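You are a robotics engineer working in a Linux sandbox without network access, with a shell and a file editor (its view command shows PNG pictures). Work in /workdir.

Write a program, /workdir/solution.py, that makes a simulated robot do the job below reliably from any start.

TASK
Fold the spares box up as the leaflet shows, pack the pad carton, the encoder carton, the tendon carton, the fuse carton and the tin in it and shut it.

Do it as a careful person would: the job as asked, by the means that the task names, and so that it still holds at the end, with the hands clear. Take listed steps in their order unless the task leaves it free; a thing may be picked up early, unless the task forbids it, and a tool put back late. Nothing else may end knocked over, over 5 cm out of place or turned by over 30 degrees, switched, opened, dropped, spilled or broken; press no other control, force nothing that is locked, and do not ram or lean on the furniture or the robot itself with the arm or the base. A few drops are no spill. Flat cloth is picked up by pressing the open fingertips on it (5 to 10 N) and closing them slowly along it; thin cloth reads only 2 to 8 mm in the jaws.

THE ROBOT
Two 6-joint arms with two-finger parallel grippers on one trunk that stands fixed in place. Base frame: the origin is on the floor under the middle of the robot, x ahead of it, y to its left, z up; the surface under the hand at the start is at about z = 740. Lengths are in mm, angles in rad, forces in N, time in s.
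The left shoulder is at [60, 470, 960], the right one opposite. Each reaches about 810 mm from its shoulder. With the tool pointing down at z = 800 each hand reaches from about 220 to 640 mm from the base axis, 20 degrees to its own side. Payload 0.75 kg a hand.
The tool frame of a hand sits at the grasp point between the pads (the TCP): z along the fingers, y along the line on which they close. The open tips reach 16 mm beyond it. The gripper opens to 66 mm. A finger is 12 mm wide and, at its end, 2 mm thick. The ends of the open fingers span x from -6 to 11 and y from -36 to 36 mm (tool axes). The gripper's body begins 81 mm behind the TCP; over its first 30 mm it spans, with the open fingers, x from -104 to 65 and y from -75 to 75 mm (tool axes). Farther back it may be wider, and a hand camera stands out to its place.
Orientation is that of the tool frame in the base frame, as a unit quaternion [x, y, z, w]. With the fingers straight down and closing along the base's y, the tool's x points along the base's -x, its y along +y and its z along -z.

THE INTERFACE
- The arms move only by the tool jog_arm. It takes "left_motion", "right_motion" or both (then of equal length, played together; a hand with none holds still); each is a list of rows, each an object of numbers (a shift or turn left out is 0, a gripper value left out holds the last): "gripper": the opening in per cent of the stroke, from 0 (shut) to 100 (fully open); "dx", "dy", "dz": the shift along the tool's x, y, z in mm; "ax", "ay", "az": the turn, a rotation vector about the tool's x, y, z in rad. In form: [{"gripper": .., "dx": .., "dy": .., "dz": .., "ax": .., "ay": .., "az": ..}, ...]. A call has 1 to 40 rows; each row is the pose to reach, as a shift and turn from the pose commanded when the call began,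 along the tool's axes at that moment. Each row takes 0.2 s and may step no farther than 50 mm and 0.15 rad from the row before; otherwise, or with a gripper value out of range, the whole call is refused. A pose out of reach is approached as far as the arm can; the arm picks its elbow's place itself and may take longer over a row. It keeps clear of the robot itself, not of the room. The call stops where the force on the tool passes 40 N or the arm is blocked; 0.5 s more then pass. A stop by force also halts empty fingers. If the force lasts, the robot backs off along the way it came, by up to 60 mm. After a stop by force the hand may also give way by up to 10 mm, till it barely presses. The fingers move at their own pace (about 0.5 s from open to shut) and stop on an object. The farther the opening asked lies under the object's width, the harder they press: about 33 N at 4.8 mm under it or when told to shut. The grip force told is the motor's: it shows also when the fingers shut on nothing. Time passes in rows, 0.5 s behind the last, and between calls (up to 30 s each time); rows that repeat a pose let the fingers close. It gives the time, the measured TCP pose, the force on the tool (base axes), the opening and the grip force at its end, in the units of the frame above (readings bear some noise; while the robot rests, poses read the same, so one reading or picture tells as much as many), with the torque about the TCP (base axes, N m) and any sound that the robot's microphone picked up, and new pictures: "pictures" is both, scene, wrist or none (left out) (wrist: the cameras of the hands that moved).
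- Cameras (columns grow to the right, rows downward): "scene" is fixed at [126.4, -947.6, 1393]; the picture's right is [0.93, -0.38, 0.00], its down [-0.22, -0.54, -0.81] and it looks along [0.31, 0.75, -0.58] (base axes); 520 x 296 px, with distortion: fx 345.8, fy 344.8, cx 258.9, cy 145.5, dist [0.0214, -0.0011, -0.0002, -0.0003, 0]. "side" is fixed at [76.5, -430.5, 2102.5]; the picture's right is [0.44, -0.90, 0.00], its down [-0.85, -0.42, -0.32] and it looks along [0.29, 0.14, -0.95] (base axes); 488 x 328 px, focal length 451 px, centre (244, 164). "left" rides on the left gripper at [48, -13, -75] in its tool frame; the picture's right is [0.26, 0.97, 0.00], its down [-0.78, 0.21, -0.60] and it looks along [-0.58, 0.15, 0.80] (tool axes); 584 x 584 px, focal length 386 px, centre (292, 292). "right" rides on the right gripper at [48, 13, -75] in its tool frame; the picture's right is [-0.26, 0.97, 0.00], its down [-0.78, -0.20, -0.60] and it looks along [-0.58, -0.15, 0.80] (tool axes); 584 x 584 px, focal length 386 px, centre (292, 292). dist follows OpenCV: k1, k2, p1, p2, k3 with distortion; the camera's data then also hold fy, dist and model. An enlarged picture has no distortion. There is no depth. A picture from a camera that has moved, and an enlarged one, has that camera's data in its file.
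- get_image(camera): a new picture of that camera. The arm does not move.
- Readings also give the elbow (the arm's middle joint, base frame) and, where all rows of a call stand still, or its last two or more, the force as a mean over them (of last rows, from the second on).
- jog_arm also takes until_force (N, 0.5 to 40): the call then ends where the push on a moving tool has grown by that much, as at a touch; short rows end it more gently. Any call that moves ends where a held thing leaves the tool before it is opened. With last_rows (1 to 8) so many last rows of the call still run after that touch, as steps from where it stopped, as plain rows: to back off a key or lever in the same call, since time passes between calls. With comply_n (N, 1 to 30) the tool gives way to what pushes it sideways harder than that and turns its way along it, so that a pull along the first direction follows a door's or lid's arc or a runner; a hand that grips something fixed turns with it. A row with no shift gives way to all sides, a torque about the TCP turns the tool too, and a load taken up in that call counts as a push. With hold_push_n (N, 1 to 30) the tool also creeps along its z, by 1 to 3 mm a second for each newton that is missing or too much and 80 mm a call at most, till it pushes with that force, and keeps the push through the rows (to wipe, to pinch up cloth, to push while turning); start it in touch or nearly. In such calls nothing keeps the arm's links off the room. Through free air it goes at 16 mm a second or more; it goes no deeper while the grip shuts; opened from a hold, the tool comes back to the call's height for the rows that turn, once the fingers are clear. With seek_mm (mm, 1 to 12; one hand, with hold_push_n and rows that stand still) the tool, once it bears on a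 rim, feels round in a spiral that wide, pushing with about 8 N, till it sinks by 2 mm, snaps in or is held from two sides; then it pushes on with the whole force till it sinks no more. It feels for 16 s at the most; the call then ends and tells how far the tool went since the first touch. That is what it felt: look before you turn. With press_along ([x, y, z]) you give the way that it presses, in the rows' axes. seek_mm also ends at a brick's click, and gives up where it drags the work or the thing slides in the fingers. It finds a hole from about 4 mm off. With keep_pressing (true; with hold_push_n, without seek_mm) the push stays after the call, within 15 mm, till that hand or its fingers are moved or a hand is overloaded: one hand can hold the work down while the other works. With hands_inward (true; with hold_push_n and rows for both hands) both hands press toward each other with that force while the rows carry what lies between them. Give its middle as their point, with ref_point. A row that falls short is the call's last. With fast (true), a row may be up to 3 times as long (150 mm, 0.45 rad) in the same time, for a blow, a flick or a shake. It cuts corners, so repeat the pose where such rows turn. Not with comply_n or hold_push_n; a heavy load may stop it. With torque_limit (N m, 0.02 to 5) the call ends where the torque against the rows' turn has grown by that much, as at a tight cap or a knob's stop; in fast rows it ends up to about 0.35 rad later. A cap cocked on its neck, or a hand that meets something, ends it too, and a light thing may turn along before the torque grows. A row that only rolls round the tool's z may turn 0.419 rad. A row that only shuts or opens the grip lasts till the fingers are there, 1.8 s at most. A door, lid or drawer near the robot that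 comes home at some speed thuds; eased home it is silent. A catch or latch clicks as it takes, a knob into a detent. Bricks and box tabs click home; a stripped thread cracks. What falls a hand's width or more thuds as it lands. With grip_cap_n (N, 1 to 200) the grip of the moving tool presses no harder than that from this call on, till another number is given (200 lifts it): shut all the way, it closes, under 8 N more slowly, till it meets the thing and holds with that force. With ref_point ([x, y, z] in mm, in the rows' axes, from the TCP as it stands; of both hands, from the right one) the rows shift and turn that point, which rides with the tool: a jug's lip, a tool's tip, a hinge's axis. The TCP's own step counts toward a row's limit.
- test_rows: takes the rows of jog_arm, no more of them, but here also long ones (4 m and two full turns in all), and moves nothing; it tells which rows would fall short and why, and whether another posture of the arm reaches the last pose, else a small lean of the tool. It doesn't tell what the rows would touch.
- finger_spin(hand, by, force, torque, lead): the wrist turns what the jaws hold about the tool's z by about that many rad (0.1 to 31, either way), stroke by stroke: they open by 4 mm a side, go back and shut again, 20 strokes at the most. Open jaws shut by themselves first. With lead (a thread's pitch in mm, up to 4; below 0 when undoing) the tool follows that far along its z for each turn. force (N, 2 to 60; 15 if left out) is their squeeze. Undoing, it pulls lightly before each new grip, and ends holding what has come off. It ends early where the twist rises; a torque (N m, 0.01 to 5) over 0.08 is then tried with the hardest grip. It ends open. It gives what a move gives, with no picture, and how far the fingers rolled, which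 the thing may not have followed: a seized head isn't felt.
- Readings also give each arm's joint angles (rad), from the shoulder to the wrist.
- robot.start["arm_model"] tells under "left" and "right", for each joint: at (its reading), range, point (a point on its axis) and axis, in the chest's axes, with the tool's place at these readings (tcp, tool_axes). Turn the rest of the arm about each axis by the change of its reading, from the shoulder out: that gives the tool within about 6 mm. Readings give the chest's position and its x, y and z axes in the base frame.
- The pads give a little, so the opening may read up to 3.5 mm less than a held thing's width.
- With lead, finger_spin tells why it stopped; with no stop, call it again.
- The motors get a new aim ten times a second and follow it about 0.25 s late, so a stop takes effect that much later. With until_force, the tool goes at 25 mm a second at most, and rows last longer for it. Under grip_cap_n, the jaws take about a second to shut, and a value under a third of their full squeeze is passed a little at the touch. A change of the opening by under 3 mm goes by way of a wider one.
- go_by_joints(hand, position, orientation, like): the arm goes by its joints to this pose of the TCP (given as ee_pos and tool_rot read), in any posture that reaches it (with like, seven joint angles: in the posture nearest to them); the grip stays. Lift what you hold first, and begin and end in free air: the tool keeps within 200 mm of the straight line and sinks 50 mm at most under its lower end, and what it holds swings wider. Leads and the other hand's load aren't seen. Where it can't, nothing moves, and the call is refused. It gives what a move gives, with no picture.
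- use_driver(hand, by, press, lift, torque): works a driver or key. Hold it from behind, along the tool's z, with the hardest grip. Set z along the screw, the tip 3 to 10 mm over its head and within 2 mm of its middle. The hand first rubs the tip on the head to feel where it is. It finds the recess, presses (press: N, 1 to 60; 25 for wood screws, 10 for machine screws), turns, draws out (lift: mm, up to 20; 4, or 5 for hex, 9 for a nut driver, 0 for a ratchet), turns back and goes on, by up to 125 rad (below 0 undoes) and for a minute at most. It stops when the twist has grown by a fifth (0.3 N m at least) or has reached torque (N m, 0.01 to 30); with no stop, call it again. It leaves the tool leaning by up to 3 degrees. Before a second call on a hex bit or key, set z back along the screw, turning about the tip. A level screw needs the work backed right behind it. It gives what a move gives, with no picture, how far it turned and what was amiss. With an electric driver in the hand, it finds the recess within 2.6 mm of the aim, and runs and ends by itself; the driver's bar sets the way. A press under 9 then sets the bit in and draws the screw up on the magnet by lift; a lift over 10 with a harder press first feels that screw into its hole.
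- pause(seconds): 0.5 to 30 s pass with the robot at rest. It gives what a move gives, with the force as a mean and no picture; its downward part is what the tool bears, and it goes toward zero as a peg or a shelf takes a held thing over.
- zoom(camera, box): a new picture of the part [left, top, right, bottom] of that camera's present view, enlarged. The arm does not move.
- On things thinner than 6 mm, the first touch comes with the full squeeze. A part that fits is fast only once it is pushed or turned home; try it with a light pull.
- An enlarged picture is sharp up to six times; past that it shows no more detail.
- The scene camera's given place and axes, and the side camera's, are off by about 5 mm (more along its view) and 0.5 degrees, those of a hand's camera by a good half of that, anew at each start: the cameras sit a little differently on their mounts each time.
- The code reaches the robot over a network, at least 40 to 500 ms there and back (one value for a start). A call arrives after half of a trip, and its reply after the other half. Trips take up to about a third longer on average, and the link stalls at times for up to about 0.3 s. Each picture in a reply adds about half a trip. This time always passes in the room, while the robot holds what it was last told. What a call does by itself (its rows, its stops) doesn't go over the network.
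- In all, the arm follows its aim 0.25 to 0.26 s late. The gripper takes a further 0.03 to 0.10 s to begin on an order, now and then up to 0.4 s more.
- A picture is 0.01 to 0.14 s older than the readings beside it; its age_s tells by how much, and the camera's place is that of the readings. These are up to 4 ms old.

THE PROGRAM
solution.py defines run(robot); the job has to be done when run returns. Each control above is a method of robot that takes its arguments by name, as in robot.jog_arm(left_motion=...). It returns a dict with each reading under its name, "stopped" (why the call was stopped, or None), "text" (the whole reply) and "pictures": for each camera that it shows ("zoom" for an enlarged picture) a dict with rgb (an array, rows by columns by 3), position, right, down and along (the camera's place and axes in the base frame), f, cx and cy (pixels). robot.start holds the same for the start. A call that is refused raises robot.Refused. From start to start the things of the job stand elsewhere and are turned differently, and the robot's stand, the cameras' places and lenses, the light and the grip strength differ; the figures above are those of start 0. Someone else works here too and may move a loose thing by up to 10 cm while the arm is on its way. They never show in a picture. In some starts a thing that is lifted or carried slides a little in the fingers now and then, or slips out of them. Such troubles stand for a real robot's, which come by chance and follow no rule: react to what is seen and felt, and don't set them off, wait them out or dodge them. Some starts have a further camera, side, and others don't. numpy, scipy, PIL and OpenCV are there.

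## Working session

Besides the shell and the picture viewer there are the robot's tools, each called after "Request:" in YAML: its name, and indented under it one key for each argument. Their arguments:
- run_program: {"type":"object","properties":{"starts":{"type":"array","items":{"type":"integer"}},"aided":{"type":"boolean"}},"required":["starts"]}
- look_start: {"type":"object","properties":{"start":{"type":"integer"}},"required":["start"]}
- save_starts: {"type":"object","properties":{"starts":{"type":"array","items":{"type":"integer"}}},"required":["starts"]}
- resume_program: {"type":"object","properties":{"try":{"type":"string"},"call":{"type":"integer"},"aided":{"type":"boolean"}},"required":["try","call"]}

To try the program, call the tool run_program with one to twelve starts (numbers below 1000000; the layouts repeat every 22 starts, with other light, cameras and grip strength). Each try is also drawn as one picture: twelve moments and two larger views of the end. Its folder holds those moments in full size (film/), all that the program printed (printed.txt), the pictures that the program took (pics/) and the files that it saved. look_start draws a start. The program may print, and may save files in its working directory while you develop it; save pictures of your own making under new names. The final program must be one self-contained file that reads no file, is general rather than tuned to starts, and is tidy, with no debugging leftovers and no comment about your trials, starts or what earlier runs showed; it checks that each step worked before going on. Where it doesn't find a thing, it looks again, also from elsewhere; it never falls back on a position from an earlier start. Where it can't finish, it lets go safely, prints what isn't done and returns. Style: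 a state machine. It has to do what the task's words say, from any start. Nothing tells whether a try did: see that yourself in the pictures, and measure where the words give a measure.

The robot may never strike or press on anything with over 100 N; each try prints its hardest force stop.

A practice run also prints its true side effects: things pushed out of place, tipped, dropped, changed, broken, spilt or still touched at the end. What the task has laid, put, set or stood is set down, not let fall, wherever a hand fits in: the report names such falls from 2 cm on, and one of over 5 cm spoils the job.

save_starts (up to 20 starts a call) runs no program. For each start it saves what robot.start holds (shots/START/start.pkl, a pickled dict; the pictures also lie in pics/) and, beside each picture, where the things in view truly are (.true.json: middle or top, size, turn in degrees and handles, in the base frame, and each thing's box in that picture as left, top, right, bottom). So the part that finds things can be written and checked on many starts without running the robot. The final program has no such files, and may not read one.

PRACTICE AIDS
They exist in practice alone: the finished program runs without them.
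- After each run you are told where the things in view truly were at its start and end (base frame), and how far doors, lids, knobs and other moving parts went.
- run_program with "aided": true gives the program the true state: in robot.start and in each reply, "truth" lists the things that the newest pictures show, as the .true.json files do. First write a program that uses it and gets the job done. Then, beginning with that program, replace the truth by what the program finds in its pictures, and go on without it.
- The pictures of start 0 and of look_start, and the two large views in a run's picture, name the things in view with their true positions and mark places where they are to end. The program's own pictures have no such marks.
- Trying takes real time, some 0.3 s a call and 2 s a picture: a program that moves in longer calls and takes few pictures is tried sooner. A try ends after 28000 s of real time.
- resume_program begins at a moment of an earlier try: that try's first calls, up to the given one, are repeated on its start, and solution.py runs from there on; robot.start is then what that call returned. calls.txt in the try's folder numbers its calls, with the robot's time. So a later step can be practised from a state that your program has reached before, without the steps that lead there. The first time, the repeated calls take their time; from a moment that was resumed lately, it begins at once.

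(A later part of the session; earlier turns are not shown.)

```bash
cd /workdir; cat src/i_job.py
```

```text
# ---------------------------------------------------------------- the job

class GiveUp(Exception):
    """A step has failed too often."""


class Job(Carrying):
    """The state machine. Each state checks whether its step is done and, if not, works on it; it gives the next state."""

    STEPS = {
        "get_ready": "finding the blank and the things", "fold_sides": "the side walls", "fold_ears": "the ears",
        "fold_front": "the front wall", "fold_lid_flaps": "the lid's wings and flap", "fold_back": "the back wall",
        "pack": "the packing", "shut": "shutting the lid",
    }

    def __init__(self, robot):
        super().__init__(robot)
        self.state = "get_ready"
        self.tries = collections.Counter()
        self.astray = False             # whether the box has to be moved for a hand to reach its work

    def run(self):
        lost = False
        try:
            while self.state:
                try:
                    if lost:
                        self.recover()
                    lost = False
                    following = getattr(self, self.state)()
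                    if following != self.state:
                        self.state, self.misfits, self.astray = following, 0, False
                except Trouble as trouble:
                    print(f"Trouble with {self.STEPS[self.state]}: {trouble}.")
                    self.attempt(self.state, 16)
                    lost, self.astray = True, self.astray or isinstance(trouble, OutOfReach)
            print("The box is folded, packed and shut.")
        except GiveUp:
            steps = list(self.STEPS.values())[list(self.STEPS).index(self.state):]
            print("Not done: " + "; ".join(steps) + ".")
        try:
            self.withdraw()
        except Trouble as trouble:
            print(f"The hands could not be drawn clear: {trouble}.")

    def attempt(self, step, limit):
        self.tries[step] += 1
        if self.tries[step] > limit:
            raise GiveUp

    def withdraw(self):
        """Sets down what a hand carries, lets go of the card, and takes both hands up and away."""
        for arm in (self.left, self.right):
            if arm.told is None:
                self.anchor(arm)
            if arm.load is not None and arm.width > 8:
                height = carry(arm.pose, arm.load)[:, 2].min() - TABLE
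                with contextlib.suppress(Trouble):
                    self.move(arm, [shifted(arm.pose, -Z * height)], speed=30, free=False, until_force=12)
            arm.load = None
            if clearance(arm.pose, hand_blocks(arm.width), self.obstacles(arm)) < 30:
                here = arm.pose
                self.follow(arm, [(here, min(STROKE, arm.width + 35 * (arm.width > 0.7)))] * 3, grip_cap_n=200)
                for way in (Z * 40 - here[:3, 2] * 85, -here[:3, 2] * 80, Z * 50):
                    if arm.ik(shifted(here, way)) is not None:
                        self.move(arm, [shifted(here, way)], speed=70)
                        break
            arm.busy = False
        for arm in (self.left, self.right):
            self.rest(arm, margin=40)

    def recover(self):
        self.withdraw()
        if self.state != "get_ready":
            self.survey()

    # ---- where the box is worked on

    def station(self, work):
        """The place at which the arms reach all they need to, and the fingers find the table beside the blank."""
        least, front, yaw = {"near side": (385, 152, 0), "tray": (359, 100, 0.05), "lid": (385, 142, -0.015)}[work]
        return vec(max(least, self.table.front + front), min(-42, self.table.end - 228), yaw)

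    def misplaced(self, station):
        off = self.tracker.place - station
        return not (-12 < off[0] < 14 and -22 < off[1] < 16 and abs(off[2]) < 0.1)

    def zone(self, station):
        """The cells that the blank and the fingers beside it need, here, at the stations and on the way."""
        boxes = [blend(self.tracker.box, on_table(station), share) for share in np.linspace(0, 1, 9)]
        stations = [on_table(self.station(work)) for work in ("tray", "lid")]
        apron = [carry(box, [(-30, 190, 0), (30, 190, 0), (20, 228, 0), (-20, 228, 0)]) for box in stations]
        return self.table.footprint(boxes + stations) | self.table.paint(apron)

    def find_items(self):
        for item in self.items:
            if item.place is None:
                self.attempt(("search", item.name), 6)
                self.release()
                self.search(item)

    def clear_table(self, station):
        """Sets aside one thing that is in the way; tells whether there was one."""
        self.find_items()
        zone, box = self.zone(station), on_table(self.station("lid"))
        near = cv2.dilate(zone, kernel(5))
        blocking = [item for item in self.items if not item.packed and near[self.table.cells(item.points())].any()]
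        for item in sorted(blocking, key=lambda item: (self.grasps(item) + [(np.inf,)])[0][0]):
            for margin in (13, 9):
                plan = self.park_plan(item, cv2.dilate(zone, kernel(margin)), lambda it: (self.packing(it, box) + [None])[0])
                if plan:
                    self.attempt(("park", item.name), 8)
                    self.release()
                    self.transfer(*plan[1:], False)
                    return True
        return False

    def bring(self, station):
        """Does one move toward having the box at the station; tells whether one was needed."""
        if self.clear_table(station):
            return True
        if self.astray:
            station = station + self.random.uniform(-1, 1, 3) * (6, 8, 0.03)
        elif not self.misplaced(station) or self.tries[self.state, "slide"] > 5:
            return False
        self.tries[self.state, "slide"] += 1
        self.astray = False
        self.release()
        self.inspect(self.slide(station))
        return True

    def release(self):
        for arm in (self.left, self.right):
            self.unhold(arm)

    def graspable(self, name):
        """The angle from which on the jaws are tried on a panel: the more pinches it has had, the lower."""
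        return max(21, 36 - 3 * self.tries[name])

    def crease(self, name, least, stand, overfold=None):
        """Does one move toward a panel resting at `least` degrees; tells whether one was needed."""
        angle = self.angle(name)
        if angle >= least - 2.5 * self.tries[name, "over"]:
            return False
        self.attempt(name, 16)
        if angle < self.graspable(name):
            arm = self.tip_up([name])
        elif angle < 57 or not overfold:
            arm = self.stand(name, stand)
        else:
            arm = self.overfold(name, overfold)
            self.tries[name, "over"] += 1
        self.inspect(arm)
        return True

    # ---- the states

    def get_ready(self):
        views = self.calibrate()
        for item in self.items:
            self.spot(item, views)
        return "fold_sides"

    def fold_sides(self):
        station = self.station("near side" if self.angle(("side", -1)) < 57 else "tray")
        handle = max(SIDES, key=self.angle)
        least = 40
        if self.angle(handle) < least:
            if self.clear_table(station):
                return self.state
            if self.angle(handle) > 5:
                self.crease(handle, least, 135)
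            else:
                self.attempt("first side", 6)
                self.inspect(self.tip_up(SIDES))
            return self.state
        if self.bring(station) or any(self.crease(side, 81, 135, 148) for side in SIDES):
            return self.state
        return "fold_ears"

    def fold_ears(self):
        ears = [ear for ear in EARS if self.angle(ear) < 78 - 4 * self.tries[ear]]
        if not ears:
            self.unhold(self.right)
            return "fold_front"
        if self.bring(self.station("tray")):
            return self.state
        arm, helper = (self.left, self.right) if ears[0][2] > 0 else (self.right, self.left)
        self.unhold(arm)
        if not helper.busy:
            self.hold(helper, -122 * ears[0][2], 20, 7)
        self.attempt(ears[0], 4)
        self.fold_ear(arm, ears[0])
        self.inspect(arm)
        return self.state

    def fold_front(self):
        self.tries["upright"] += self.angle("front") > 85 and self.angle("rim") + self.angle("inner") > 168
        if "front" in self.tracker.locked or self.tries["upright"] > 3:
            self.tracker.lock(TRAY)
            return "fold_lid_flaps"
        if self.bring(self.station("tray")):
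            return self.state
        if self.angle("front") < 20 and self.angle("inner") < 17:
            self.attempt("inner", 6)
            self.tip_up(["inner"], [self.left])
        else:
            self.attempt("front", 9)
            if not self.right.busy:
                self.hold(self.right, -38, 16, 8)
            if self.angle("front") < 20:
                self.lift_front()
            else:
                self.roll_front()
        self.inspect(self.left)
        return self.state

    def fold_lid_flaps(self):
        if (self.bring(self.station("lid")) or any(self.crease(wing, 87, 120, 162) for wing in WINGS)
                or self.crease("flap", 50, 105)):
            return self.state
        return "fold_back"

    def fold_back(self):
        if self.elevation() > 14:
            return "pack"
        if not self.bring(self.station("lid")):
            self.attempt("back", 4)
            self.raise_back()
            self.inspect(self.right)
        return self.state

    def pack(self):
        waiting = [item for item in self.items if not item.packed]
        if not waiting:
            return "shut" if self.check_contents() else self.state
        if self.astray and self.bring(self.station("lid")):
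            return self.state
        self.find_items()
        fallen = [item for item in waiting if np.abs(self.in_box(item)[:, :2].mean(axis=0)).max() < 70]
        for item in fallen:
            if self.tries["pack", item.name] > 3 or not self.pack_plan(item):
                item.packed = True
                return self.state
        zone = cv2.dilate(self.table.paint(self.tracker.solids()), kernel(11))
        for most, item in itertools.product((DEAD_END, np.inf), fallen or waiting):
            direct = self.pack_plan(item)
            plan = direct or self.park_plan(item, zone, self.pack_plan)
            if plan and (direct or plan[0] < most):
                self.attempt(("pack", item.name), 8)
                self.transfer(*plan[1:], bool(direct))
                return self.state
        for item in waiting:
            item.place = None
        raise OutOfReach("no hand can take " + " or ".join("the " + item.name for item in waiting))

    def check_contents(self):
        """Looks into the box; tells whether all the things lie in it."""
        arm = self.left
        self.make_way(arm)
        self.tracker.loosen(6)
        steep = [q for q in self.viewpoints(arm, [self.tracker.box[:3, 3]], 60, (230, 300))
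                 if np.linalg.norm((arm.fk(q) @ self.cameras[arm.name].mount - self.tracker.box)[:2, 3]) < 75]
        self.vantage(arm, steep, 0.2)
        view = self.look(arm)
        for item in self.items:
            item.place, quality = item.find(view, self.tracker.place[:2], 70, 2)
            if quality < 0.4:
                item.place, item.packed = None, False
        return all(item.packed for item in self.items)

    def shut(self):
        lid, held = self.angle("back") + self.angle("lid"), self.right.busy
        if not held and lid > 177 - 1.5 * self.tries["press"]:
            return None
        if lid > 168 and (not held or self.flap_inside()):
            self.attempt("press", 4)
            self.press_lid()
            self.survey()
            return self.state
        if held:
            self.attempt("tuck", 8)
            self.tuck_flap(min(10 + 8 * self.tries["tuck"], 34))
        elif self.elevation() < 12:
            return "fold_back"
        elif self.astray and self.elevation() < 55:
            self.bring(self.station("lid"))
        else:
            self.attempt("lift", 5)
            self.lift_lid()
        self.inspect(self.left)
        return self.state


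def run(robot):
    Job(robot).run()
```

```bash
cd /workdir; cat src/g_moves.py
```

```text
# ---------------------------------------------------------------- working the card

ROLLS = (0.0, np.pi)
HINGE = vec(-85.5, 52.3)        # (y, z) of the lid's crease when the back wall stands


class Stance:
    """How a hand stands across a crease of the blank: where along it, and which way round.

    Places are (y, z) in the crease's frame: outward from the crease, and up from the table.
    """

    def __init__(self, tracker, crease, arm, station, roll):
        self.tracker, self.crease, self.arm, self.station, self.roll = tracker, crease, arm, station, roll

    @property
    def frame(self):
        return self.tracker.box @ crease_frame(self.crease, self.station)

    def point(self, y, z):
        return carry(self.frame, (0, y, z))

    def way(self, y, z):
        return self.frame[:3, :3] @ (0, y, z)

    def pose(self, y, z, lean=0.0, offset=0.0):
        """The hand leaning inward by `lean`, its middle `offset` outward of (y, z) along the jaws' line."""
        hand = hand_pose((0, y, z), vec(0, sind(lean), -cosd(lean)), Y)
        return self.frame @ shifted(hand, hand[:3, 1] * offset) @ turn(Z, self.roll)

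    def holding(self, reach, **angles):
        """The hand shut on the panel, its tips `reach` from the crease, when the creases are at these angles."""
        _, point, way, _ = PANELS[self.crease]
        hand = hand_pose(point + way * reach + np.abs(HINGES[self.crease]) * self.station, -way, -Z)
        return folded(angles, self.tracker.box)[self.crease] @ hand @ turn(Z, self.roll)


def on_panel(name, reach, below=0.0, **angles):
    """(y, z) in the box frame of a point on the outer face of a panel on the box's middle line."""
    _, point, way, _ = PANELS[name]
    return carry(folded(angles)[name], point + way * reach - Z * (CARD / 2 + below))[1:]


def direction(degrees):
    return vec(cosd(degrees), sind(degrees))


def slope(way):
    return np.degrees(np.arctan2(way[1], way[0]))


class Folding(Rig):
    """The moves that fold the blank. Each tells the tracker what it should have brought about."""

    def easiest(self, plans):
        """Of (choice, arm, poses, extra cost), the choice whose poses come most easily and with most room."""
        obstacles = {arm: self.obstacles(arm, planning=True) for arm in (self.left, self.right)}
        best, least = None, np.inf
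        for choice, arm, poses, cost in plans:
            cost += arm.strain(poses)
            if cost < least:
                cost += cramp(min(gap(hand, BODY, obstacles[arm]) for hand in poses))
                best, least = (choice, cost) if cost < least else (best, least)
        if best is None:
            raise OutOfReach("no hand can reach the work")
        return best

    def stances(self, crease, arms=None):
        """The ways to stand across a crease, each with the cost of being off its middle."""
        middle, offs = {"side": (0, (18, 36, 52, 66)), "wing": (-235, (10, 20))}.get(crease[0], (0, ()))
        for arm in arms or (self.right, self.left):
            for off, roll in itertools.product([0] + [off * sign for off in offs for sign in (1, -1)], ROLLS):
                yield Stance(self.tracker, crease, arm, middle + off, roll), (off / 25) ** 2

    def stance(self, crease, plan, arms=None):
        """The stance in which the poses plan(stance) come most easily."""
        stance = self.easiest((each, each.arm, plan(each), cost) for each, cost in self.stances(crease, arms))
        self.make_way(stance.arm)
        return stance

    def expect(self, crease, top, spread=6.0):
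        """A crease that is held at an angle for some seconds springs back to a good half of it."""
        self.tracker.expect(crease, max(self.angle(crease), 0.57 * top), spread)

    # ---- holding the blank down

    def leaning(self, point, toward, lean, roll):
        """A hand at a point of the box frame, its body leaning `toward`, its jaws' line across that."""
        along = -Z * cosd(lean) - toward * sind(lean)
        return self.tracker.box @ hand_pose(vec(*point), along, np.cross(along, toward)) @ turn(Z, roll)

    def hold(self, arm, y, lean, force):
        """Pins the blank to the table with shut fingers, on its middle line."""
        def at(lift, roll):
            return self.leaning((0, y, CARD + 5 * sind(lean) + lift), Y * np.sign(y), lean, roll)

        roll = self.easiest((roll, arm, [at(85, roll), at(0, roll)], 0) for roll in ROLLS)
        self.make_way(arm)
        self.fly(arm, at(85, roll), 0)
        self.move(arm, [at(10, roll)], speed=90)
        self.settle(arm, 2.5)
        arm.busy = True
        self.follow(arm, [(at(lift, roll), 0, -Z * force * share)
                          for lift, share in ((6, 0), (3, 0), (1, 0), (0, 0.3), (0, 0.7), (0, 1))])

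    def unhold(self, arm):
        if arm.busy:
            here = arm.pose
            self.follow(arm, [(shifted(here, Z * lift), arm.opening, -Z * force) for lift, force in ((0, 3), (1, 0), (4, 0))])
            self.lift(arm, 80)
            arm.busy = False

    # ---- raising a panel

    def tip_up(self, creases, arms=None):
        """Pinches a nearly flat panel between a finger on its parent and one on the table, and tilts the hand.

        Of several panels that are alike, it takes the handiest.
        """
        width, angle = breadth(creases[0]), max(self.angle(creases[0]), 0)
        first, cap, pull = (-2.6, 11, 6) if angle < 4 else (0, 9, 3)
        inset = min(20, 62 - width * cosd(angle) - 0.087 * width * sind(angle))
        span = min(STROKE, inset + width * cosd(angle) + 0.087 * width * sind(angle) + 4)
        stance, top = self.easiest(
            ((s, top), s.arm, [s.pose(20, 78), s.pose(22, 2, first), s.pose(-inset, 4, top, 28)], cost + (44 - top) / 2)
            for crease in creases for s, cost in self.stances(crease, arms) for top in range(44, 19, -3))
        arm, crease = stance.arm, stance.crease
        self.make_way(arm)

        def pinned(tilt, opening, lift=0.0, push=0.0, pull=0.0, told=None):
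            hand = stance.pose(-inset, CARD + lift + 2 * max(0, sind(tilt)), tilt, opening / 2)
            return hand, opening if told is None else told, stance.way(-pull, -push), stance.point(-inset, CARD)

        self.approach(arm, lambda: pinned(0, span, 75)[0], span)
        self.tracker.expect(crease, angle + 18, 12)
        self.move(arm, [pinned(first, span, 10)[0]])
        self.settle(arm)
        self.follow(arm, [pinned(first, span, lift, push) for lift, push in ((6, 0), (3, 0), (1.5, 0), (0.5, 3), (0.5, 6))])
        force = np.clip(6 + 29 - arm.force, 8, 14)
        self.follow(arm, [pinned(first, span - less, 0.5, force, told=span - 13) for less in (2, 4, 4, 4)],
                    grip_cap_n=cap)
        force = np.clip(force + 31 - arm.force, 8, 14)
        inset = arm.width / 2 - (np.linalg.inv(stance.frame) @ arm.pose)[1, 3]
        edges = (inset, 0) + width * direction(np.arange(150.0)).T
        height = max(0, width * sind(angle) - 2)
        spans = np.sqrt(np.maximum((edges ** 2).sum(axis=1) - height ** 2, 1))
        tilts = np.r_[first + np.cumsum([0.5, 0.5, 0.7, 1, 1.5, 2]), np.arange(first + 9, top, 3), [top] * 12]
        openings = np.interp(np.r_[0, tilts], slope(edges.T) - slope((spans, height)), spans)
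        openings = openings[1:] - openings[0] + arm.width
        told = min(openings[-1], np.sqrt(width ** 2 - height ** 2)) - 6
        steps = [pinned(tilt, opening, 0, force, np.interp(tilt, (12, 35), (pull, 2.5)), told) for tilt, opening in zip(tilts, openings)]
        self.follow(arm, steps[:9])
        self.follow(arm, steps[9:], grip_cap_n=7)
        held, wide = arm.width, min(STROKE, arm.width + (8 if angle < 20 else 25))
        self.follow(arm, [pinned(top, held, 0, force / 3, told=held + 4), pinned(top, held, 1, force / 6, told=held + 4),
                          pinned(top, held + 4, 3, 0), pinned(top, wide, 8, 0), pinned(0.8 * top, wide, 20, 0)])
        self.move(arm, [pinned(top / 2, STROKE, 55)[0], pinned(0, STROKE, 75)[0]], STROKE, grip_cap_n=200)
        self.tracker.loosen(5)
        return arm

    def clamp(self, stance):
        """Shuts the jaws on a partly raised panel, which stands up in them; gives the tips' reach from the crease."""
        arm, width = stance.arm, breadth(stance.crease)

        def beside(angle, z):
            return stance.pose(max(width * cosd(angle), 0) + 9, z, 0, -STROKE / 2)

        self.approach(arm, lambda: beside(self.angle(stance.crease), 80), STROKE)
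        start = min(self.angle(stance.crease), 85)
        depth = min(width * sind(start) - 2, 30 if start < 85 else 22)
        self.tracker.expect(stance.crease, max(start, 45), 20)
        self.move(arm, [beside(start, width * sind(start) - depth + 12)])
        self.settle(arm, 2.5)
        self.move(arm, [beside(start, width * sind(start) - depth + 2)], speed=30)
        steps = []
        for angle in np.r_[start, start, np.arange(start + 2, 50, 4), [a for a in (55, 62, 70, 80) if a > start], 90, 90, 90]:
            opening = max((depth * cosd(angle) + CARD) / sind(angle) - 0.087 * depth * (angle < 80), CARD)
            hand = stance.pose(width * cosd(angle) + CARD / 2, width * sind(angle) - depth + CARD, 0, -opening / 2)
            steps.append((hand, opening if angle < 80 else 0))
        self.follow(arm, steps, grip_cap_n=200)
        self.check_card(arm)
        return width - depth

    def check_card(self, arm):
        if arm.width > 5:
            self.grip(arm, 0)
        if not 0.7 < arm.width < 5.5:
            raise Trouble(f"the {arm.name} hand has not got the card")

    def let_go(self, arm, opening=55):
        self.grip(arm, opening)
        self.lift(arm, 62)
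        self.tracker.loosen(8)

    def stand(self, crease, most):
        """Takes a partly raised panel in the jaws and folds it over, to `most` degrees if the arm can."""
        def arc(stance, angles, reach=breadth(crease) - 16):
            return [stance.pose(reach * cosd(a), CARD / 2 + reach * sind(a), a - 90) for a in angles]

        stance, top = self.easiest(((s, top), s.arm, [s.pose(25, 80), s.pose(25, 4)] + arc(s, (90, top)), cost + (most - top) / 4)
                                   for s, cost in self.stances(crease) for top in range(most, 99, -10))
        self.make_way(stance.arm)
        reach = self.clamp(stance)
        self.move(stance.arm, arc(stance, np.linspace(90, top, 8), reach), spin=0.35, free=False)
        self.call("pause", seconds=3)
        self.move(stance.arm, arc(stance, np.linspace(top, 85, 8), reach), spin=0.5, free=False)
        self.let_go(stance.arm)
        self.tracker.expect(crease, 0.57 * top, 6)
        return stance.arm

    def overfold(self, crease, top):
        """Pins the parent with one finger and pushes the raised panel far over with the other."""
        width, start, reach, force = breadth(crease), self.angle(crease), 23, 6
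        inset = min(width - 5, 60 - width * cosd(start))

        def tilt_for(angle):
            return slope((inset, -2) + reach * direction(angle) + CARD / 2 * direction(angle - 90))

        def opening_for(angle, tilt):
            along, jaws, up = direction(angle), direction(tilt), direction(tilt + 90)
            root = (inset, -CARD / 2 - 2 * sind(tilt)) + CARD / 2 * direction(angle - 90)
            edge = root + width * along
            touch = root + along * (np.clip(-(root @ up) / (along @ up), 0, width) if along @ up > 0.05 else width)
            return max(edge @ jaws - 0.087 * max(0, edge @ up), touch @ jaws)

        def pinned(tilt, opening, lift=0.0, push=force, bear=0.0):
            hand = stance.pose(-inset, CARD + lift + 2 * sind(tilt), tilt, opening / 2)
            return hand, opening, -Z * (push + bear), stance.point(opening * cosd(tilt) * bear / (force + bear) - inset, CARD)

        first = max([0] + [tilt for tilt in np.arange(0, tilt_for(100)) if opening_for(start, tilt) < 60])
        angles = np.linspace(start, top, 14)
        tilts = [first + (tilt_for(angle) - first) * min(1, i / 9) for i, angle in enumerate(angles)]
        stance = self.stance(crease, lambda s: [s.pose(-inset, 82, first, 33)] + [s.pose(-inset, 3, t, 20) for t in tilts[::3]])
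        arm = stance.arm
        self.approach(arm, lambda: pinned(first, STROKE, 80)[0], STROKE)
        self.expect(crease, top)
        self.move(arm, [pinned(first, STROKE, 55)[0], pinned(first, STROKE, 10)[0]], speed=70)
        self.settle(arm, 2.5)
        landing = [pinned(first, STROKE, lift, force * share) for lift, share in ((6, 0), (3, 0), (1, 0), (0, 0.5), (0, 1))]
        there = [pinned(tilt, opening_for(a, tilt), bear=max(0, -5 * cosd(a))) for a, tilt in zip(angles, tilts)]
        back = [pinned(tilt, opening_for(a, tilt) + 1, 0, np.interp(a, (start, top), (0, force)))
                for a, tilt in zip(angles[::-2], tilts[::-2])]
        self.follow(arm, landing + [pinned(first, 62.5)] + there + there[-1:] * 15)
        self.follow(arm, back + landing[2::-1])
        self.move(arm, [pinned(first, STROKE, 80)[0]])
        self.tracker.loosen(10)
        return arm

    def slide(self, place):
        """Draws the blank toward a place, by one of its raised sides."""
        def drawn(hand, share):
            return blend(hand, on_table(place) @ np.linalg.inv(self.tracker.box) @ hand, share)

        stance, share = self.easiest(
            ((s, share), s.arm, [s.pose(20, 80)] + [drawn(s.pose(0, 22), k * share) for k in (0, 0.5, 1)], cost + 12 * (1 - share))
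            for side in SIDES if self.angle(side) > 40 for s, cost in self.stances(side) for share in (1, 0.6, 0.3))
        arm, angle = stance.arm, self.angle(stance.crease)
        self.make_way(arm)
        self.clamp(stance)
        hand = arm.aimed
        box = drawn(hand, share) @ np.linalg.inv(hand) @ self.tracker.box
        self.tracker.loosen(apart(box, self.tracker.box)[0] / 2)
        self.move(arm, [drawn(hand, share)], speed=70, spin=0.25, free=False)
        self.settle(arm, 3)
        self.tracker.reset(Tracker.PLACE, (*box[:2, 3], np.arctan2(box[1, 0], box[0, 0])), (8, 8, 0.05))
        self.let_go(arm)
        self.tracker.expect(stance.crease, max(angle, 50), 4)
        return arm

    # ---- the ears and the front wall

    def fold_ear(self, arm, ear):
        """Takes an ear from above and turns it far in, round its upright crease."""
        _, side, end = ear
        top, start = 150, max(self.angle(ear), 0)

        def at(angle, z, out, pitch, roll):
            hand = hand_pose(((81.4 + out) * side, 127.2 * end, z), vec(0, end * sind(pitch), -cosd(pitch)), X)
            hinge = turn(Z, np.radians(angle) * side * end, vec(81.4 * side, 83.2 * end, 0))
            return self.tracker.box @ hinge @ hand @ turn(Z, roll)

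        way = self.easiest((way, arm, [at(start, 85, 0, *way)] + [at(a, 32, 0, *way) for a in np.linspace(start, top, 5)],
                            abs(way[0] - 5) / 8) for way in itertools.product((5, -5, 12, -12, 20, -20), ROLLS))
< truncated lines 284-310 >
...er(angle, opening, out=0.0, lift=0.0):
            tip = (out, lift + CARD / 2) + width * direction(angle) - deep * direction(90 - lean) + CARD / 2 * direction(-lean)
            return stance.pose(*tip, -lean, -opening / 2)

        start, deep = min(self.angle("inner"), 60), depth()
        self.approach(arm, lambda: under(start, 40, 14, 75), 50)
        start, deep = min(self.angle("inner"), 60), depth()
        wide, out = min(STROKE, opening_for(start) + 20), deep * sind(lean) + 6
        self.tracker.expect("inner", 33, 15)
        self.move(arm, [under(start, wide, out, 14)], wide)
        self.settle(arm, 2.5)
        self.move(arm, [under(start, wide, out, 3), under(start, wide, 2, 2)], speed=30)
        openings = np.linspace(wide, opening_for(start), 4)[1:]
        self.follow(arm, [(under(start, opening, 0, -0.5), opening) for opening in openings]
                    + [(under(start, openings[-1], 0, -0.5), 0)] * 2, grip_cap_n=10)
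        self.follow(arm, [(under(a, opening_for(a)), 0) for a in np.r_[np.linspace(start, 90 - lean, 10)[1:], [90 - lean] * 3]],
                    grip_cap_n=200)
        self.check_card(arm)
        self.tracker.expect("front", 40, 12)
        self.move(arm, [stance.holding(width - deep, inner=a) for a in (72, 80)], spin=0.4, free=False)
        self.move(arm, [stance.holding(width - deep, front=86 * k, inner=80 - 75 * k)
                        for k in (0.05, 0.1, 0.2, 0.3, 0.45, 0.6, 0.8, 1)], speed=30, spin=0.3, free=False)
        self.call("pause", seconds=2)
        self.grip(arm, 40)
        self.move(arm, [shifted(arm.aimed, stance.way(35, 35))])
        self.tracker.loosen(4)

    def roll_front(self):
        """Rolls the inner wall over and down between the left jaws; the right hand presses its tabs home."""
        arm, most = self.left, 46

        def straddle(stance, front, curl):
            rim = np.interp(front + curl, [225, 270], [8, 75])
            reach = np.interp(curl, [50, 100], [32, 37])
            inner = on_panel("inner", reach, front=front, rim=rim, inner=curl - rim) - (86.6, 0)
            outer = vec(CARD / 2 + 23 * cosd(front) / sind(max(front, 10)), 24)
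            lean = np.clip(-slope(outer - inner), 0, most)
            opening = min(STROKE, (outer - inner) @ direction(-lean) if lean < most else (inner - outer)[1] / sind(most))
            return stance.pose(*inner, -lean, opening / 2), opening

        def squeeze(stance, z, opening, pitch, lean=0.0):
            aside = turn(stance.way(1, 0), np.radians(pitch), stance.point(0, z))
            return aside @ stance.pose(CARD / 2, z, -lean, -opening / 2)

        def now():
            return self.angle("front"), self.angle("rim") + self.angle("inner")

        def outside(stance, distance):
            hand = straddle(stance, now()[0] - 14, now()[1] - 10)[0]
            return shifted(hand, (Z - hand[:3, 2]) * distance)

        stances = [Stance(self.tracker, "front", arm, station, 0) for station in (20, 12, 4)]
        stance, pitch = self.easiest(((s, pitch), arm, [outside(s, 28), straddle(s, 86, 130)[0], squeeze(s, 9, 10, pitch)],
                                      (20 - s.station) / 4 + (20 - pitch) / 2) for s in stances for pitch in (20, 16, 12))
        self.approach(arm, lambda: outside(stance, 28), STROKE)
        front, curl = now()
        self.move(arm, [outside(stance, 0)], speed=70)
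        for crease, angle, spread in (("front", 60, 20), ("rim", 25, 20), ("inner", 65, 25)):
            self.tracker.expect(crease, angle, spread)
        curl = np.clip(curl, 42, 100)
        self.follow(arm, [straddle(stance, angle, curl) for angle in np.linspace(front - 8, 80, 9)])
        over = [straddle(stance, np.interp(c, [40, 70, 115, 130], [80, 83, 84, 87]), c)
                for c in np.r_[np.arange(curl + 4, 110, 6), np.arange(110, 131, 4)]]
        force = self.steer(arm, over, 7, stance.way(-0.8, -1.2), 0.3)
        arm.busy = True
        self.unhold(self.right)
        self.rest(self.right)
        self.steer(arm, [straddle(stance, 89, c) for c in np.linspace(134, 150, 4)], 6, force * (0.3, 0.3, 1), 0.3)
        self.follow(arm, [(squeeze(stance, z, opening, pitch * share), opening, -Z * 2) for z, opening, share in (
            (20, 29, 0.15), (17, 26, 0.3), (14, 24, 0.5), (12, 22, 0.7), (11, 18, 0.85), (10, 14, 1))])
        self.follow(arm, [(squeeze(stance, 9, 10, pitch), 7, -Z)] * 5, grip_cap_n=20)
        locked = self.press_rim()
        self.follow(arm, [(shifted(squeeze(stance, 14 + 8 * k, 16 + 50 * k, pitch * (1 - k), 8 * k), stance.way(2 + 28 * k, 0)),
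                           16 + 50 * k) for k in (0, 0.2, 0.4, 0.6, 0.8, 1, 1)], grip_cap_n=200)
        self.move(arm, [shifted(arm.aimed, stance.way(*way)) for way in ((3, 25), (10, 90))], speed=80)
        arm.busy = False
        self.tracker.loosen(8)
        if locked:
            self.tracker.lock(TRAY)
        else:
            for crease, angle, spread in (("front", 52, 6), ("rim", 36, 4), ("inner", 73, 6)):
                self.tracker.expect(crease, angle, spread)

    def press_rim(self):
        """Presses on the front wall's top while the left jaws hold it lightly; tells whether both tabs clicked."""
        arm, clicks = self.right, self.clicks

        def at(y, z, x, lean, roll):
            return self.leaning((x - max(z - 72, 0) / 2, y, z), -X, lean, roll)

        way = self.easiest((way, arm, [at(81, z, *way) for z in (107, 54, 30)], (25 - way[1]) / 8 + abs(way[0] + 55) / 20)
                           for way in itertools.product((-66, -55, -45, -35), (25, 21, 17, 13), (-np.pi / 2, np.pi / 2)))
        self.fly(arm, at(81, 107, *way), 0)
        for y, opening in ((83, 8.8), (80, 8.3), (85, 9.4), (81, 7.8)):
            self.grip(self.left, 13)
            self.grip(self.left, opening)
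            self.move(arm, [at(y, 68, *way)], speed=60)
            self.settle(arm)
            self.follow(arm, [(at(y, z, *way), 0) for z in (62, 59, 57)])
            for force in (6, 11, 15, 18):
                if self.clicks < clicks + 2 and arm.pose[2, 3] > TABLE + 49 and (force < 12 or arm.force < 33):
                    self.follow(arm, [(at(y, 54, *way), 0, -Z * force)] * 4)
            self.follow(arm, [(at(y, z, *way), 0) for z in (56, 60, 66)])
            if self.clicks >= clicks + 2:
                break
        self.move(arm, [at(81, 110, *way)])
        self.rest(arm)
        return self.clicks >= clicks + 2

    # ---- the lid

    def elevation(self):
        """The angle at which the lid's far crease stands over the table, seen from the back wall's foot."""
        y, z = on_panel("lid", breadth("lid"), -CARD / 2, back=self.angle("back"), lid=self.angle("lid"))
        return slope((-86.7 - y, z - CARD / 2))

    def raise_back(self):
        """Creases the back wall by swinging the lid up on its flap; it sags again when let go."""
        left, right = self.left, self.right
        wall = self.stance("front", lambda s: [s.pose(-3.4, 90), s.pose(-3.4, 33)], [left])
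        self.approach(left, lambda: wall.pose(-3.4, 90), 36)
        self.move(left, [wall.pose(-3.4, 35)])
        self.grip(left, 0)
        left.busy = True
        low, bend = self.elevation(), np.clip(self.angle("flap") + 5, 60, 75)
        up = [(back, bend - 0.3 * back) for back in np.linspace(low, 70, 8)]
        flap = self.stance("flap", lambda s: [s.holding(22, back=b, flap=f) for b, f in up[::3] + up[-1:]], [right])

        def before(distance):
            return flap.holding(22 + distance, back=low, flap=bend)

        self.approach(right, lambda: before(55), 30)
        self.tracker.expect("back", 22, 10)
        self.move(right, [before(0)], speed=70)
        self.grip(right, 0)
        self.check_card(right)
        self.move(right, [flap.holding(22, back=b, flap=f) for b, f in up], speed=70, free=False)
        self.call("pause", seconds=2)
        self.move(right, [flap.holding(22, back=b, flap=f) for b, f in ((55, 52), (40, 58), (26, 60))], speed=70, free=False)
        self.grip(right, 50)
        self.move(right, [flap.holding(75, back=26, flap=60)])
        self.let_go(left, 36)
        left.busy = False
        self.tracker.expect("lid", 2, 3)
        self.tracker.expect("flap", 60, 4)

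    @staticmethod
    def upper_finger(stance, point, lean, opening=STROKE):
        """The hand behind the box, its upper finger at a point (y, z) of the box frame."""
        return stance.pose(-86.7 - point[0], point[1], -lean, opening / 2), opening

    def on_lid(self, stance, lid, back=90, reach=55, off=0.0):
        """The hand with one finger on the lid and the other behind the back wall."""
        lean = np.interp(back + lid - 90, [30, 57, 85], [50, 41, 14])
        return self.upper_finger(stance, on_panel("lid", reach, off, back=back, lid=lid), lean)[0]

    def lift_lid(self):
        """Brings the lid up and well over with the right hand, while the left keeps the box from sliding away."""
        left, right = self.left, self.right
        wall = self.stance("front", lambda s: [s.pose(25, 80, -40), s.pose(4, 40, -40)], [left])
        self.approach(left, lambda: wall.pose(25, 80, -40), 0)
        self.move(left, [wall.pose(15, 42, -40), wall.pose(4, 40, -40)], speed=50)
        left.busy = True

        def under(stance, back, below=0.0):
            lean = np.interp(back, [15, 40], [42, 50])
            end = on_panel("lid", breadth("lid"), back=back)
            point = end + 20 * direction(lean - 90) - (11 + below) * direction(lean)
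            return self.upper_finger(stance, point, lean, np.interp(back, [35, 70], [0, STROKE]))

        start, back, lid = self.elevation(), self.angle("back"), self.angle("lid")
        shovel = np.linspace(start, 86, 24) if start < 55 else []
        stance = self.stance("back", lambda s: [under(s, angle)[0] for angle in shovel[::8]]
                             + [self.on_lid(s, angle) for angle in (0, 57, 85)], [right])
        if len(shovel):
            self.approach(right, lambda: shifted(under(stance, self.elevation(), 12)[0], stance.way(35, 50)), 0)
            self.move(right, [under(stance, self.elevation(), 12)[0]])
            path = [self.on_lid(stance, 0, 88, 120, 4), self.on_lid(stance, 0, 90, 53, 2)]
            lid = 0
        else:
            self.approach(right, lambda: self.on_lid(stance, lid, back, 75, 30), STROKE)
            path = [self.on_lid(stance, lid, back, 55, 6), self.on_lid(stance, lid - 10, 88)]
        self.tracker.expect("back", 50, 25)
        self.tracker.expect("lid", 30, 20)
        right.busy = True
        if len(shovel):
            self.follow(right, [under(stance, angle) for angle in shovel])
        self.move(right, path, speed=60, free=False)
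        self.move(right, [self.on_lid(stance, angle) for angle in np.linspace(min(lid, 50), 57, 8)], speed=30, free=False)
        self.move(left, [wall.pose(45, 60, -40), wall.pose(55, 150, -40)])
        left.busy = False
        self.tracker.expect("back", 90, 1.5)
        self.tracker.expect("lid", 54, 5)
        self.tracker.expect("flap", min(self.angle("flap"), 66), 4)
        self.tracker.loosen(6)

    def tuck_flap(self, extra):
        """Pushes the flap in with the left fingers, shut, while the right hand brings the lid down.

        The flap is pushed `extra` degrees farther than it needs to be.
        """
        left, right, lean, reach, top = self.left, self.right, -42, 24, 100 + extra

        def touching(stance, lid, flap, off=0.0):
            y, z = on_panel("flap", reach, off + 1.5, back=90, lid=lid, flap=flap)
            return stance.pose(y - 86.6, z, lean)

        def pushing(lid, flap, force):
            point = on_panel("flap", reach, back=90, lid=lid, flap=flap)
            return touching(stance, lid, flap), 0, stance.way(*unit(HINGE - point)) * force * (1 + extra / 16) / 2

        def now():
            return self.angle("back") + self.angle("lid") - 90, self.angle("flap")

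        hinge = min((each for each, _ in self.stances("back", [right])), key=lambda s: apart(self.on_lid(s, 57), right.pose)[1])
        stance = self.stance("front", lambda s: [touching(s, 54, 60, 35), touching(s, 62, top), touching(s, 80, top)], [left])
        if now()[0] > 66:
            self.move(right, [self.on_lid(hinge, angle) for angle in (75, 66, 57)], speed=30, spin=0.3, free=False)
            for crease, angle, spread in (("back", 88, 2), ("lid", 59, 5), ("flap", 60, 6)):
                self.tracker.expect(crease, angle, spread)
            self.inspect(left)
        self.approach(left, lambda: touching(stance, *now(), 35), 0)
        lid, flap = now()
        self.move(left, [touching(stance, lid, flap, 10)], speed=60)
        self.settle(left)
        self.tracker.expect("back", 70, 20)
        self.tracker.expect("lid", 65, 25)
        self.move(left, [touching(stance, lid, flap), touching(stance, lid + 5, flap + 3)], speed=25, free=False)
        self.follow(left, [pushing(lid + 6, a, np.interp(a, [flap, 110], [0.5, 3.5])) for a in np.linspace(flap + 6, top, 14)])
        force = -Z * 2
        for angle in np.arange(78, lid + 7, -2.9)[::-1]:
            self.follow(left, [pushing(angle - less, top, np.interp(angle, [62, 76], [3.5, 2.5])) for less in (1.4, 0)])
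            force = self.steer(right, [(self.on_lid(hinge, angle), STROKE)] * 2, 8, force)
        self.steer(right, [(self.on_lid(hinge, angle), STROKE) for angle in (80, 81, 82, 82)], 8, force)
        self.move(left, [shifted(left.pose, stance.way(25, 14))], speed=25, free=False)
        self.move(left, [stance.pose(35, 130, lean)])
        self.tracker.loosen(5)
        for crease, angle, spread in (("back", 89, 2), ("lid", 83, 4), ("flap", 95, 22)):
            self.tracker.expect(crease, angle, spread)

    def flap_inside(self):
        """Whether the flap, as the lid stands, points behind the front wall's outer face."""
        angles = {crease: self.angle(crease) for crease in ("back", "lid", "flap")}
        root, tip = (on_panel("flap", reach, **angles) for reach in (0, breadth("flap")))
        return np.interp(53, (tip[1], root[1]), (tip[0], root[0])) < 87

    def press_lid(self):
        """Presses the lid's front down, and takes both hands off."""
        left, right = self.left, self.right
        stance = self.stance("front", lambda s: [s.pose(-37, 115, -10), s.pose(-37, 53, -10)], [left])
        self.fly(left, stance.pose(-37, 115, -10), 0)
        self.move(left, [stance.pose(-37, 58, -10)], speed=40, free=False)
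        self.follow(left, [(stance.pose(-37, 53.5, -10), 0, -Z * force) for force in (0, 1) + (2.5,) * 16])
        left.busy = True
        if right.busy:
            self.move(right, [shifted(right.pose, stance.way(-0.6 * d, d)) for d in (8, 40, 95)])
            right.busy = False
        self.unhold(left)
        for crease, angle, spread in (("back", 89.5, 3), ("lid", 92, 6), ("flap", 89, 3)):
            self.tracker.expect(crease, angle, spread)
```

```bash
cd /workdir; sed -n 280,312p src/g_moves.py; cat src/h_carry.py
```

```text
            return self.tracker.box @ hinge @ hand @ turn(Z, roll)

        way = self.easiest((way, arm, [at(start, 85, 0, *way)] + [at(a, 32, 0, *way) for a in np.linspace(start, top, 5)],
                            abs(way[0] - 5) / 8) for way in itertools.product((5, -5, 12, -12, 20, -20), ROLLS))
        splay = 42 * cosd(self.angle(("side", side))) * cosd(start)
        self.approach(arm, lambda: at(start, 85, splay, *way), 45)
        self.tracker.expect(ear, max(start, 45), 30)
        self.move(arm, [at(start, 32, splay, *way)], speed=70)
        self.follow(arm, [(at(start, 32, splay * share, *way), opening)
                          for share, opening in ((1, 30), (0.7, 15), (0.3, 0), (0, 0), (0, 0))])
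        self.check_card(arm)
        self.move(arm, [at(a, 32.5, 0, *way) for a in np.linspace(start, top, 15)], speed=50, free=False)
        self.call("pause", seconds=3)
        self.move(arm, [at(a, 32, 0, *way) for a in np.linspace(top, 90, 5)], speed=50, free=False)
        self.let_go(arm, 25)
        self.tracker.expect(ear, 0.565 * top, 5)
        self.tracker.expect(("side", side), self.angle(("side", side)), 2)

    def lift_front(self):
        """Takes the tipped-up inner wall in the jaws, creases it, and draws the front wall upright by it."""
        arm, width, lean = self.left, breadth("inner"), 25
        stance = self.stance("inner", lambda s: [s.pose(50, 78, -lean), s.pose(40, 2, -lean), s.holding(34, inner=80),
                                                 s.holding(34, front=45, inner=40), s.holding(34, front=86, inner=5)], [arm])

        def depth():
            return min(24, (width * sind(self.angle("inner")) + 0.25) / cosd(lean))

        def opening_for(angle):
            return deep * np.tan(np.radians(90 - lean - angle)) + CARD * sind(lean + angle)

        def under(angle, opening, out=0.0, lift=0.0):
            tip = (out, lift + CARD / 2) + width * direction(angle) - deep * direction(90 - lean) + CARD / 2 * direction(-lean)
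            return stance.pose(*tip, -lean, -opening / 2)
# ---------------------------------------------------------------- carrying the cartons and the tin

LEANS = (0, 10, -10, 20, -20, 28, -28, 36, -36, 43, -43, 49, -49)
DEAD_END = 25                   # the cost of setting a thing where it can't be packed from


class Grasp:
    """A hand on an item: turned by `spin` from across its width, and leaning round its jaws' line."""

    def __init__(self, arm, item, spin, lean):
        self.arm, self.item, self.spin = arm, item, np.radians(spin)
        self.width = item.size[0 if abs(sind(spin)) > 0.7 else 1]
        self.wide = min(STROKE, self.width + 22)
        self.hand = on_table((0, 0, self.spin), 11.5 - TABLE) @ hand_pose((0, 0, 0), -Z, Y) @ turn(Y, np.radians(lean)) @ pose(6 * Z)
        self.cost = abs(lean) / 15

    def at(self, place, height):
        return on_table(place, height) @ self.hand

    def descent(self, place):
        return [self.at(place, height) for height in (0, 35, 70)]


class Carrying(Folding):
    """Finds the loose things, sets them aside, and lays them in the box."""

    def in_box(self, item):
        """The item's outline in the box frame."""
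        return carry(np.linalg.inv(self.tracker.box), item.points())

    def lay(self, item, place):
        item.place = place
        item.base = CARD * self.table.footprint([self.tracker.box])[self.table.cells(place)] * (np.abs(self.in_box(item)[:, 1]).max() < 200)

    def spot(self, item, views):
        """Looks for an item all over the table; tells whether the views show it."""
        grid = self.table.GRID + Z * item.size[2] / 2

        def beyond(place, distance):
            return np.linalg.norm(grid[..., :2] - place[:2], axis=-1) > distance

        def in_reach(places):
            return self.table.holds(places, 5) & (places[..., 0] < 720) & (places[..., 1] > -460)

        allowed = np.all([in_reach(grid)] + [beyond(place, 35) for place in item.refuted], axis=0)
        found = [(None, 0)]
        for view in views:
            colour = view.plan(item.colour(view), grid)
            likely = (cv2.blur(colour, (7, 7)) - cv2.blur(colour, (21, 21))) * allowed
            for _ in range(4):
                if likely.max() > 0.2:
                    centre = grid[np.unravel_index(likely.argmax(), likely.shape)]
                    found.append(item.find(view, centre[:2], 24, 3, in_reach))
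                    likely *= beyond(centre, 45)
        place, quality = max(found, key=lambda entry: entry[1])
        if quality > 0.53:
            self.lay(item, place)
        return quality > 0.53

    def look(self, arm):
        """Also notices things that someone has moved."""
        view = super().look(arm)
        for item in self.items:
            if item.place is not None and not item.packed and item.share(view, item.colour(view), item.place) < 0.2:
                place, quality = item.find(view, item.place[:2], 110, 5, self.table.holds)
                if quality > 0.62:
                    self.lay(item, place)
                elif item.share(view, view.bare, item.place) > 0.9:
                    item.place = None
        return view

    def search(self, item):
        """Looks for an item from the scene's camera, then from more and more places of both hands."""
        item.place = None
        for arm in (self.left, self.right) * 3:
            self.make_way(arm)
            if self.spot(item, [self.view()]):
                return
            for centre in self.random.permutation([(350, 250), (560, 200), (450, -60)] if arm is self.left else [(500, -120), (450, -380)]):
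                for q in self.viewpoints(arm, [vec(*centre, TABLE)], 12, (330, 430))[:1]:
                    self.fly(arm, arm.fk(q), margin=40)
                    if self.spot(item, [self.view(arm)]):
                        return
        item.refuted = []
        raise Trouble(f"the {item.name} is nowhere to be seen")

    def sight(self, arm, item):
        """Corrects an item's place by a picture from where the hand is; tells by how far it was off."""
        view, guess = self.view(arm), item.place
        place, _ = item.find(view, guess[:2], 110, 3, self.table.holds)
        place, quality = item.find(view, place[:2], 8, 1.2)
        if quality < 0.46:
            item.refuted.append(guess)
            item.place = None
            raise Trouble(f"the {item.name} is not where it was")
        item.refuted = []
        place[2] = guess[2] + (0 if item.round else wrap(2 * (place[2] - guess[2])) / 2)
        self.lay(item, place)
        return np.abs((place - guess) * (1, 1, 60)).max()

    def grasps(self, item):
        """The ways to pick an item up where it lies, the easiest first: square to it or, failing that, askew."""
        if item.round:
            return self.grasps_at(item, range(0, 360, 15))
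        for skews in ((0,), (-14, 14), (-22, 22)):
            found = self.grasps_at(item, np.add.outer(range(0, 360, 180 if item.size[0] > 56 else 90), skews).flat)
            if found:
                break
        return found

    def grasps_at(self, item, spins):
        """Those (cost, grasp) with these spins that are in reach and have room."""
        found, ways = [], list(itertools.product(spins, LEANS))
        for arm in (self.left, self.right):
            obstacles = self.obstacles(arm, item, planning=True)
            for spin, lean in ways:
                grasp = Grasp(arm, item, spin, lean)
                poses = grasp.descent(item.place)
                cost = arm.strain(poses) + grasp.cost + 2 * (grasp.width > 52)
                if cost < 30 and carry(poses[0], block_points(BODY, 2))[:, 2].min() > TABLE + 5:
                    room = min(gap(hand, hand_blocks(grasp.wide), obstacles) for hand in poses[::2])
                    found += [(cost + cramp(room, 12), grasp)] * int(room > 1)
        return sorted(found, key=lambda entry: entry[0])

    def slot(self, item):
        """The item's place (x, y) in the box: its own, or the nearest free one if another thing has got there."""
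        half = np.abs(rot(Z * item.slot[2]) @ item.size)[:2] / 2
        places = level_grid(item.slot[:2], 100, 4).reshape(-1, 3)[:, :2]
        places = places[np.all(np.abs(places) <= np.maximum((54, 70) - half, np.abs(item.slot[:2])), axis=1)]
        cost = np.linalg.norm(places - item.slot[:2], axis=1)
        for outline in [self.in_box(each)[:, :2] for each in self.items if each.packed]:
            overlap = np.minimum(places + half, outline.max(axis=0)) - np.maximum(places - half, outline.min(axis=0))
            cost += np.maximum(overlap + 1, 0).prod(axis=1)
        return places[cost.argmin()]

    def packing(self, item, box):
        """The easiest way (cost, grasp, place) to lay an item in its slot with the jaws across the box, if any."""
        plans, heading, slot = [], np.arctan2(box[1, 0], box[0, 0]), carry(box, (*self.slot(item), 0))
        for cost, grasp in self.grasps(item):
            for jaws in (np.pi / 2, -np.pi / 2):
                yaw = jaws - grasp.spin
                if item.round or abs(np.sin(yaw - item.slot[2])) < 0.1:
                    place = vec(*slot[:2], heading + yaw)
                    plans.append((cost + grasp.arm.strain(grasp.descent(place)), grasp, place))
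        return sorted((plan for plan in plans if plan[0] < 30), key=lambda plan: plan[0])[:12]

    def pack_plan(self, item):
        plans = []
        for cost, grasp, place in self.packing(item, self.tracker.box):
            obstacles = self.obstacles(grasp.arm, item, planning=True)
            room = min(gap(grasp.at(place, height), hand_blocks(grasp.width + 6), obstacles) for height in (CARD, 30))
            plans += [(cost + cramp(room, 8), grasp, place)] * int(room > -4)
        return min(plans, key=lambda plan: plan[0], default=None)

    def park_plan(self, item, zone, onward):
        """The easiest way (cost, grasp, place) to set an item outside the zone, best where it has an onward plan."""
        table, here = self.table, item.place
        others = table.paint([each.points() for each in self.items if each is not item and each.place is not None])
        room = table.room(zone | cv2.dilate(others, kernel(7)))
        spots = table.GRID[::3, ::3][room[::3, ::3] >= item.size[1] / 2 + 5][:, :2]
        grasps, plans = self.grasps(item), []
        for arm in (self.left, self.right):
            far = np.linalg.norm(spots - arm.shoulder[:2], axis=1)
            toll = (np.maximum(np.abs(far - 440) - 70, 0) / 45) ** 2 + np.linalg.norm(spots - here[:2], axis=1) / 250
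            toll += np.maximum(item.radius + 12 - room[table.cells(spots)], 0) / 12
            chosen = []
            for i in np.argsort(toll):
                if len(chosen) < 8 and all(np.linalg.norm(spots[i] - spots[k]) > 35 for k in chosen):
                    chosen.append(i)
            for cost, grasp in [entry for entry in grasps if entry[1].arm is arm][:5]:
                for i, twist in itertools.product(chosen, np.radians(np.arange(-180, 180, 20))):
                    place = vec(*spots[i], here[2] + twist)
                    edge = room[table.cells(item.points(place))].min()
                    if edge >= 5:
                        total = cost + toll[i] + abs(twist) / 2 + arm.strain([grasp.at(place, 0)]) + cramp(edge)
                        plans += [(total, grasp, place)] * int(total < 60)
        best = None
        for cost, grasp, place in sorted(plans, key=lambda plan: plan[0])[:120]:
            if best is None or cost < best[0] - 2:
                obstacles = self.obstacles(grasp.arm, item, planning=True)
                cost += grasp.arm.strain(grasp.descent(place)) / 10
                cost += cramp(min(gap(grasp.at(place, h), hand_blocks(grasp.wide), obstacles) for h in (0, 45)), 12)
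                item.place = place
                following = onward(item)
                item.place = here
                cost += following[0] / 4 if following else DEAD_END
                best = (cost, grasp, place) if cost < (best[0] if best else np.inf) else best
        return best

    def transfer(self, grasp, place, into_box):
        """Picks an item up and sets it down at the place, unless a close look shows that it has moved."""
        arm, item = grasp.arm, grasp.item
        self.make_way(arm)
        self.fly(arm, grasp.at(item.place, item.base + 65), grasp.wide)
        if self.sight(arm, item) > 14:
            return
        self.move(arm, [grasp.at(item.place, item.base + 28)])
        self.settle(arm)
        if self.sight(arm, item) > 8:
            self.lift(arm, 40)
            return
        self.move(arm, [grasp.at(item.place, item.base)], speed=60)
        self.grip(arm, 0, grip_cap_n=200)
        self.check_load(grasp)
        arm.load = carry(np.linalg.inv(grasp.hand), np.vstack([item.top, item.top * (1, 1, 0)]))
        self.move(arm, [grasp.at(item.place, 32)], speed=80)
        item.place, base = None, CARD * into_box
        self.fly(arm, grasp.at(place, 68 if into_box else 32), margin=11)
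        self.check_load(grasp)
        self.settle(arm, 2)
        self.move(arm, [grasp.at(place, 26 if into_box else 10)], speed=70)
        self.settle(arm)
        self.move(arm, [grasp.at(place, base + 0.5)], speed=30)
        self.check_load(grasp)
        arm.load, item.place, item.base, item.packed = None, place, base, into_box
        self.grip(arm, min(STROKE, arm.width + (8 if into_box else 18)))
        self.lift(arm, 70)

    @staticmethod
    def check_load(grasp):
        if np.abs(grasp.item.size - grasp.arm.width).min() > 7:
            grasp.arm.load = None
            raise Trouble(f"the {grasp.item.name} is not in the jaws")
```

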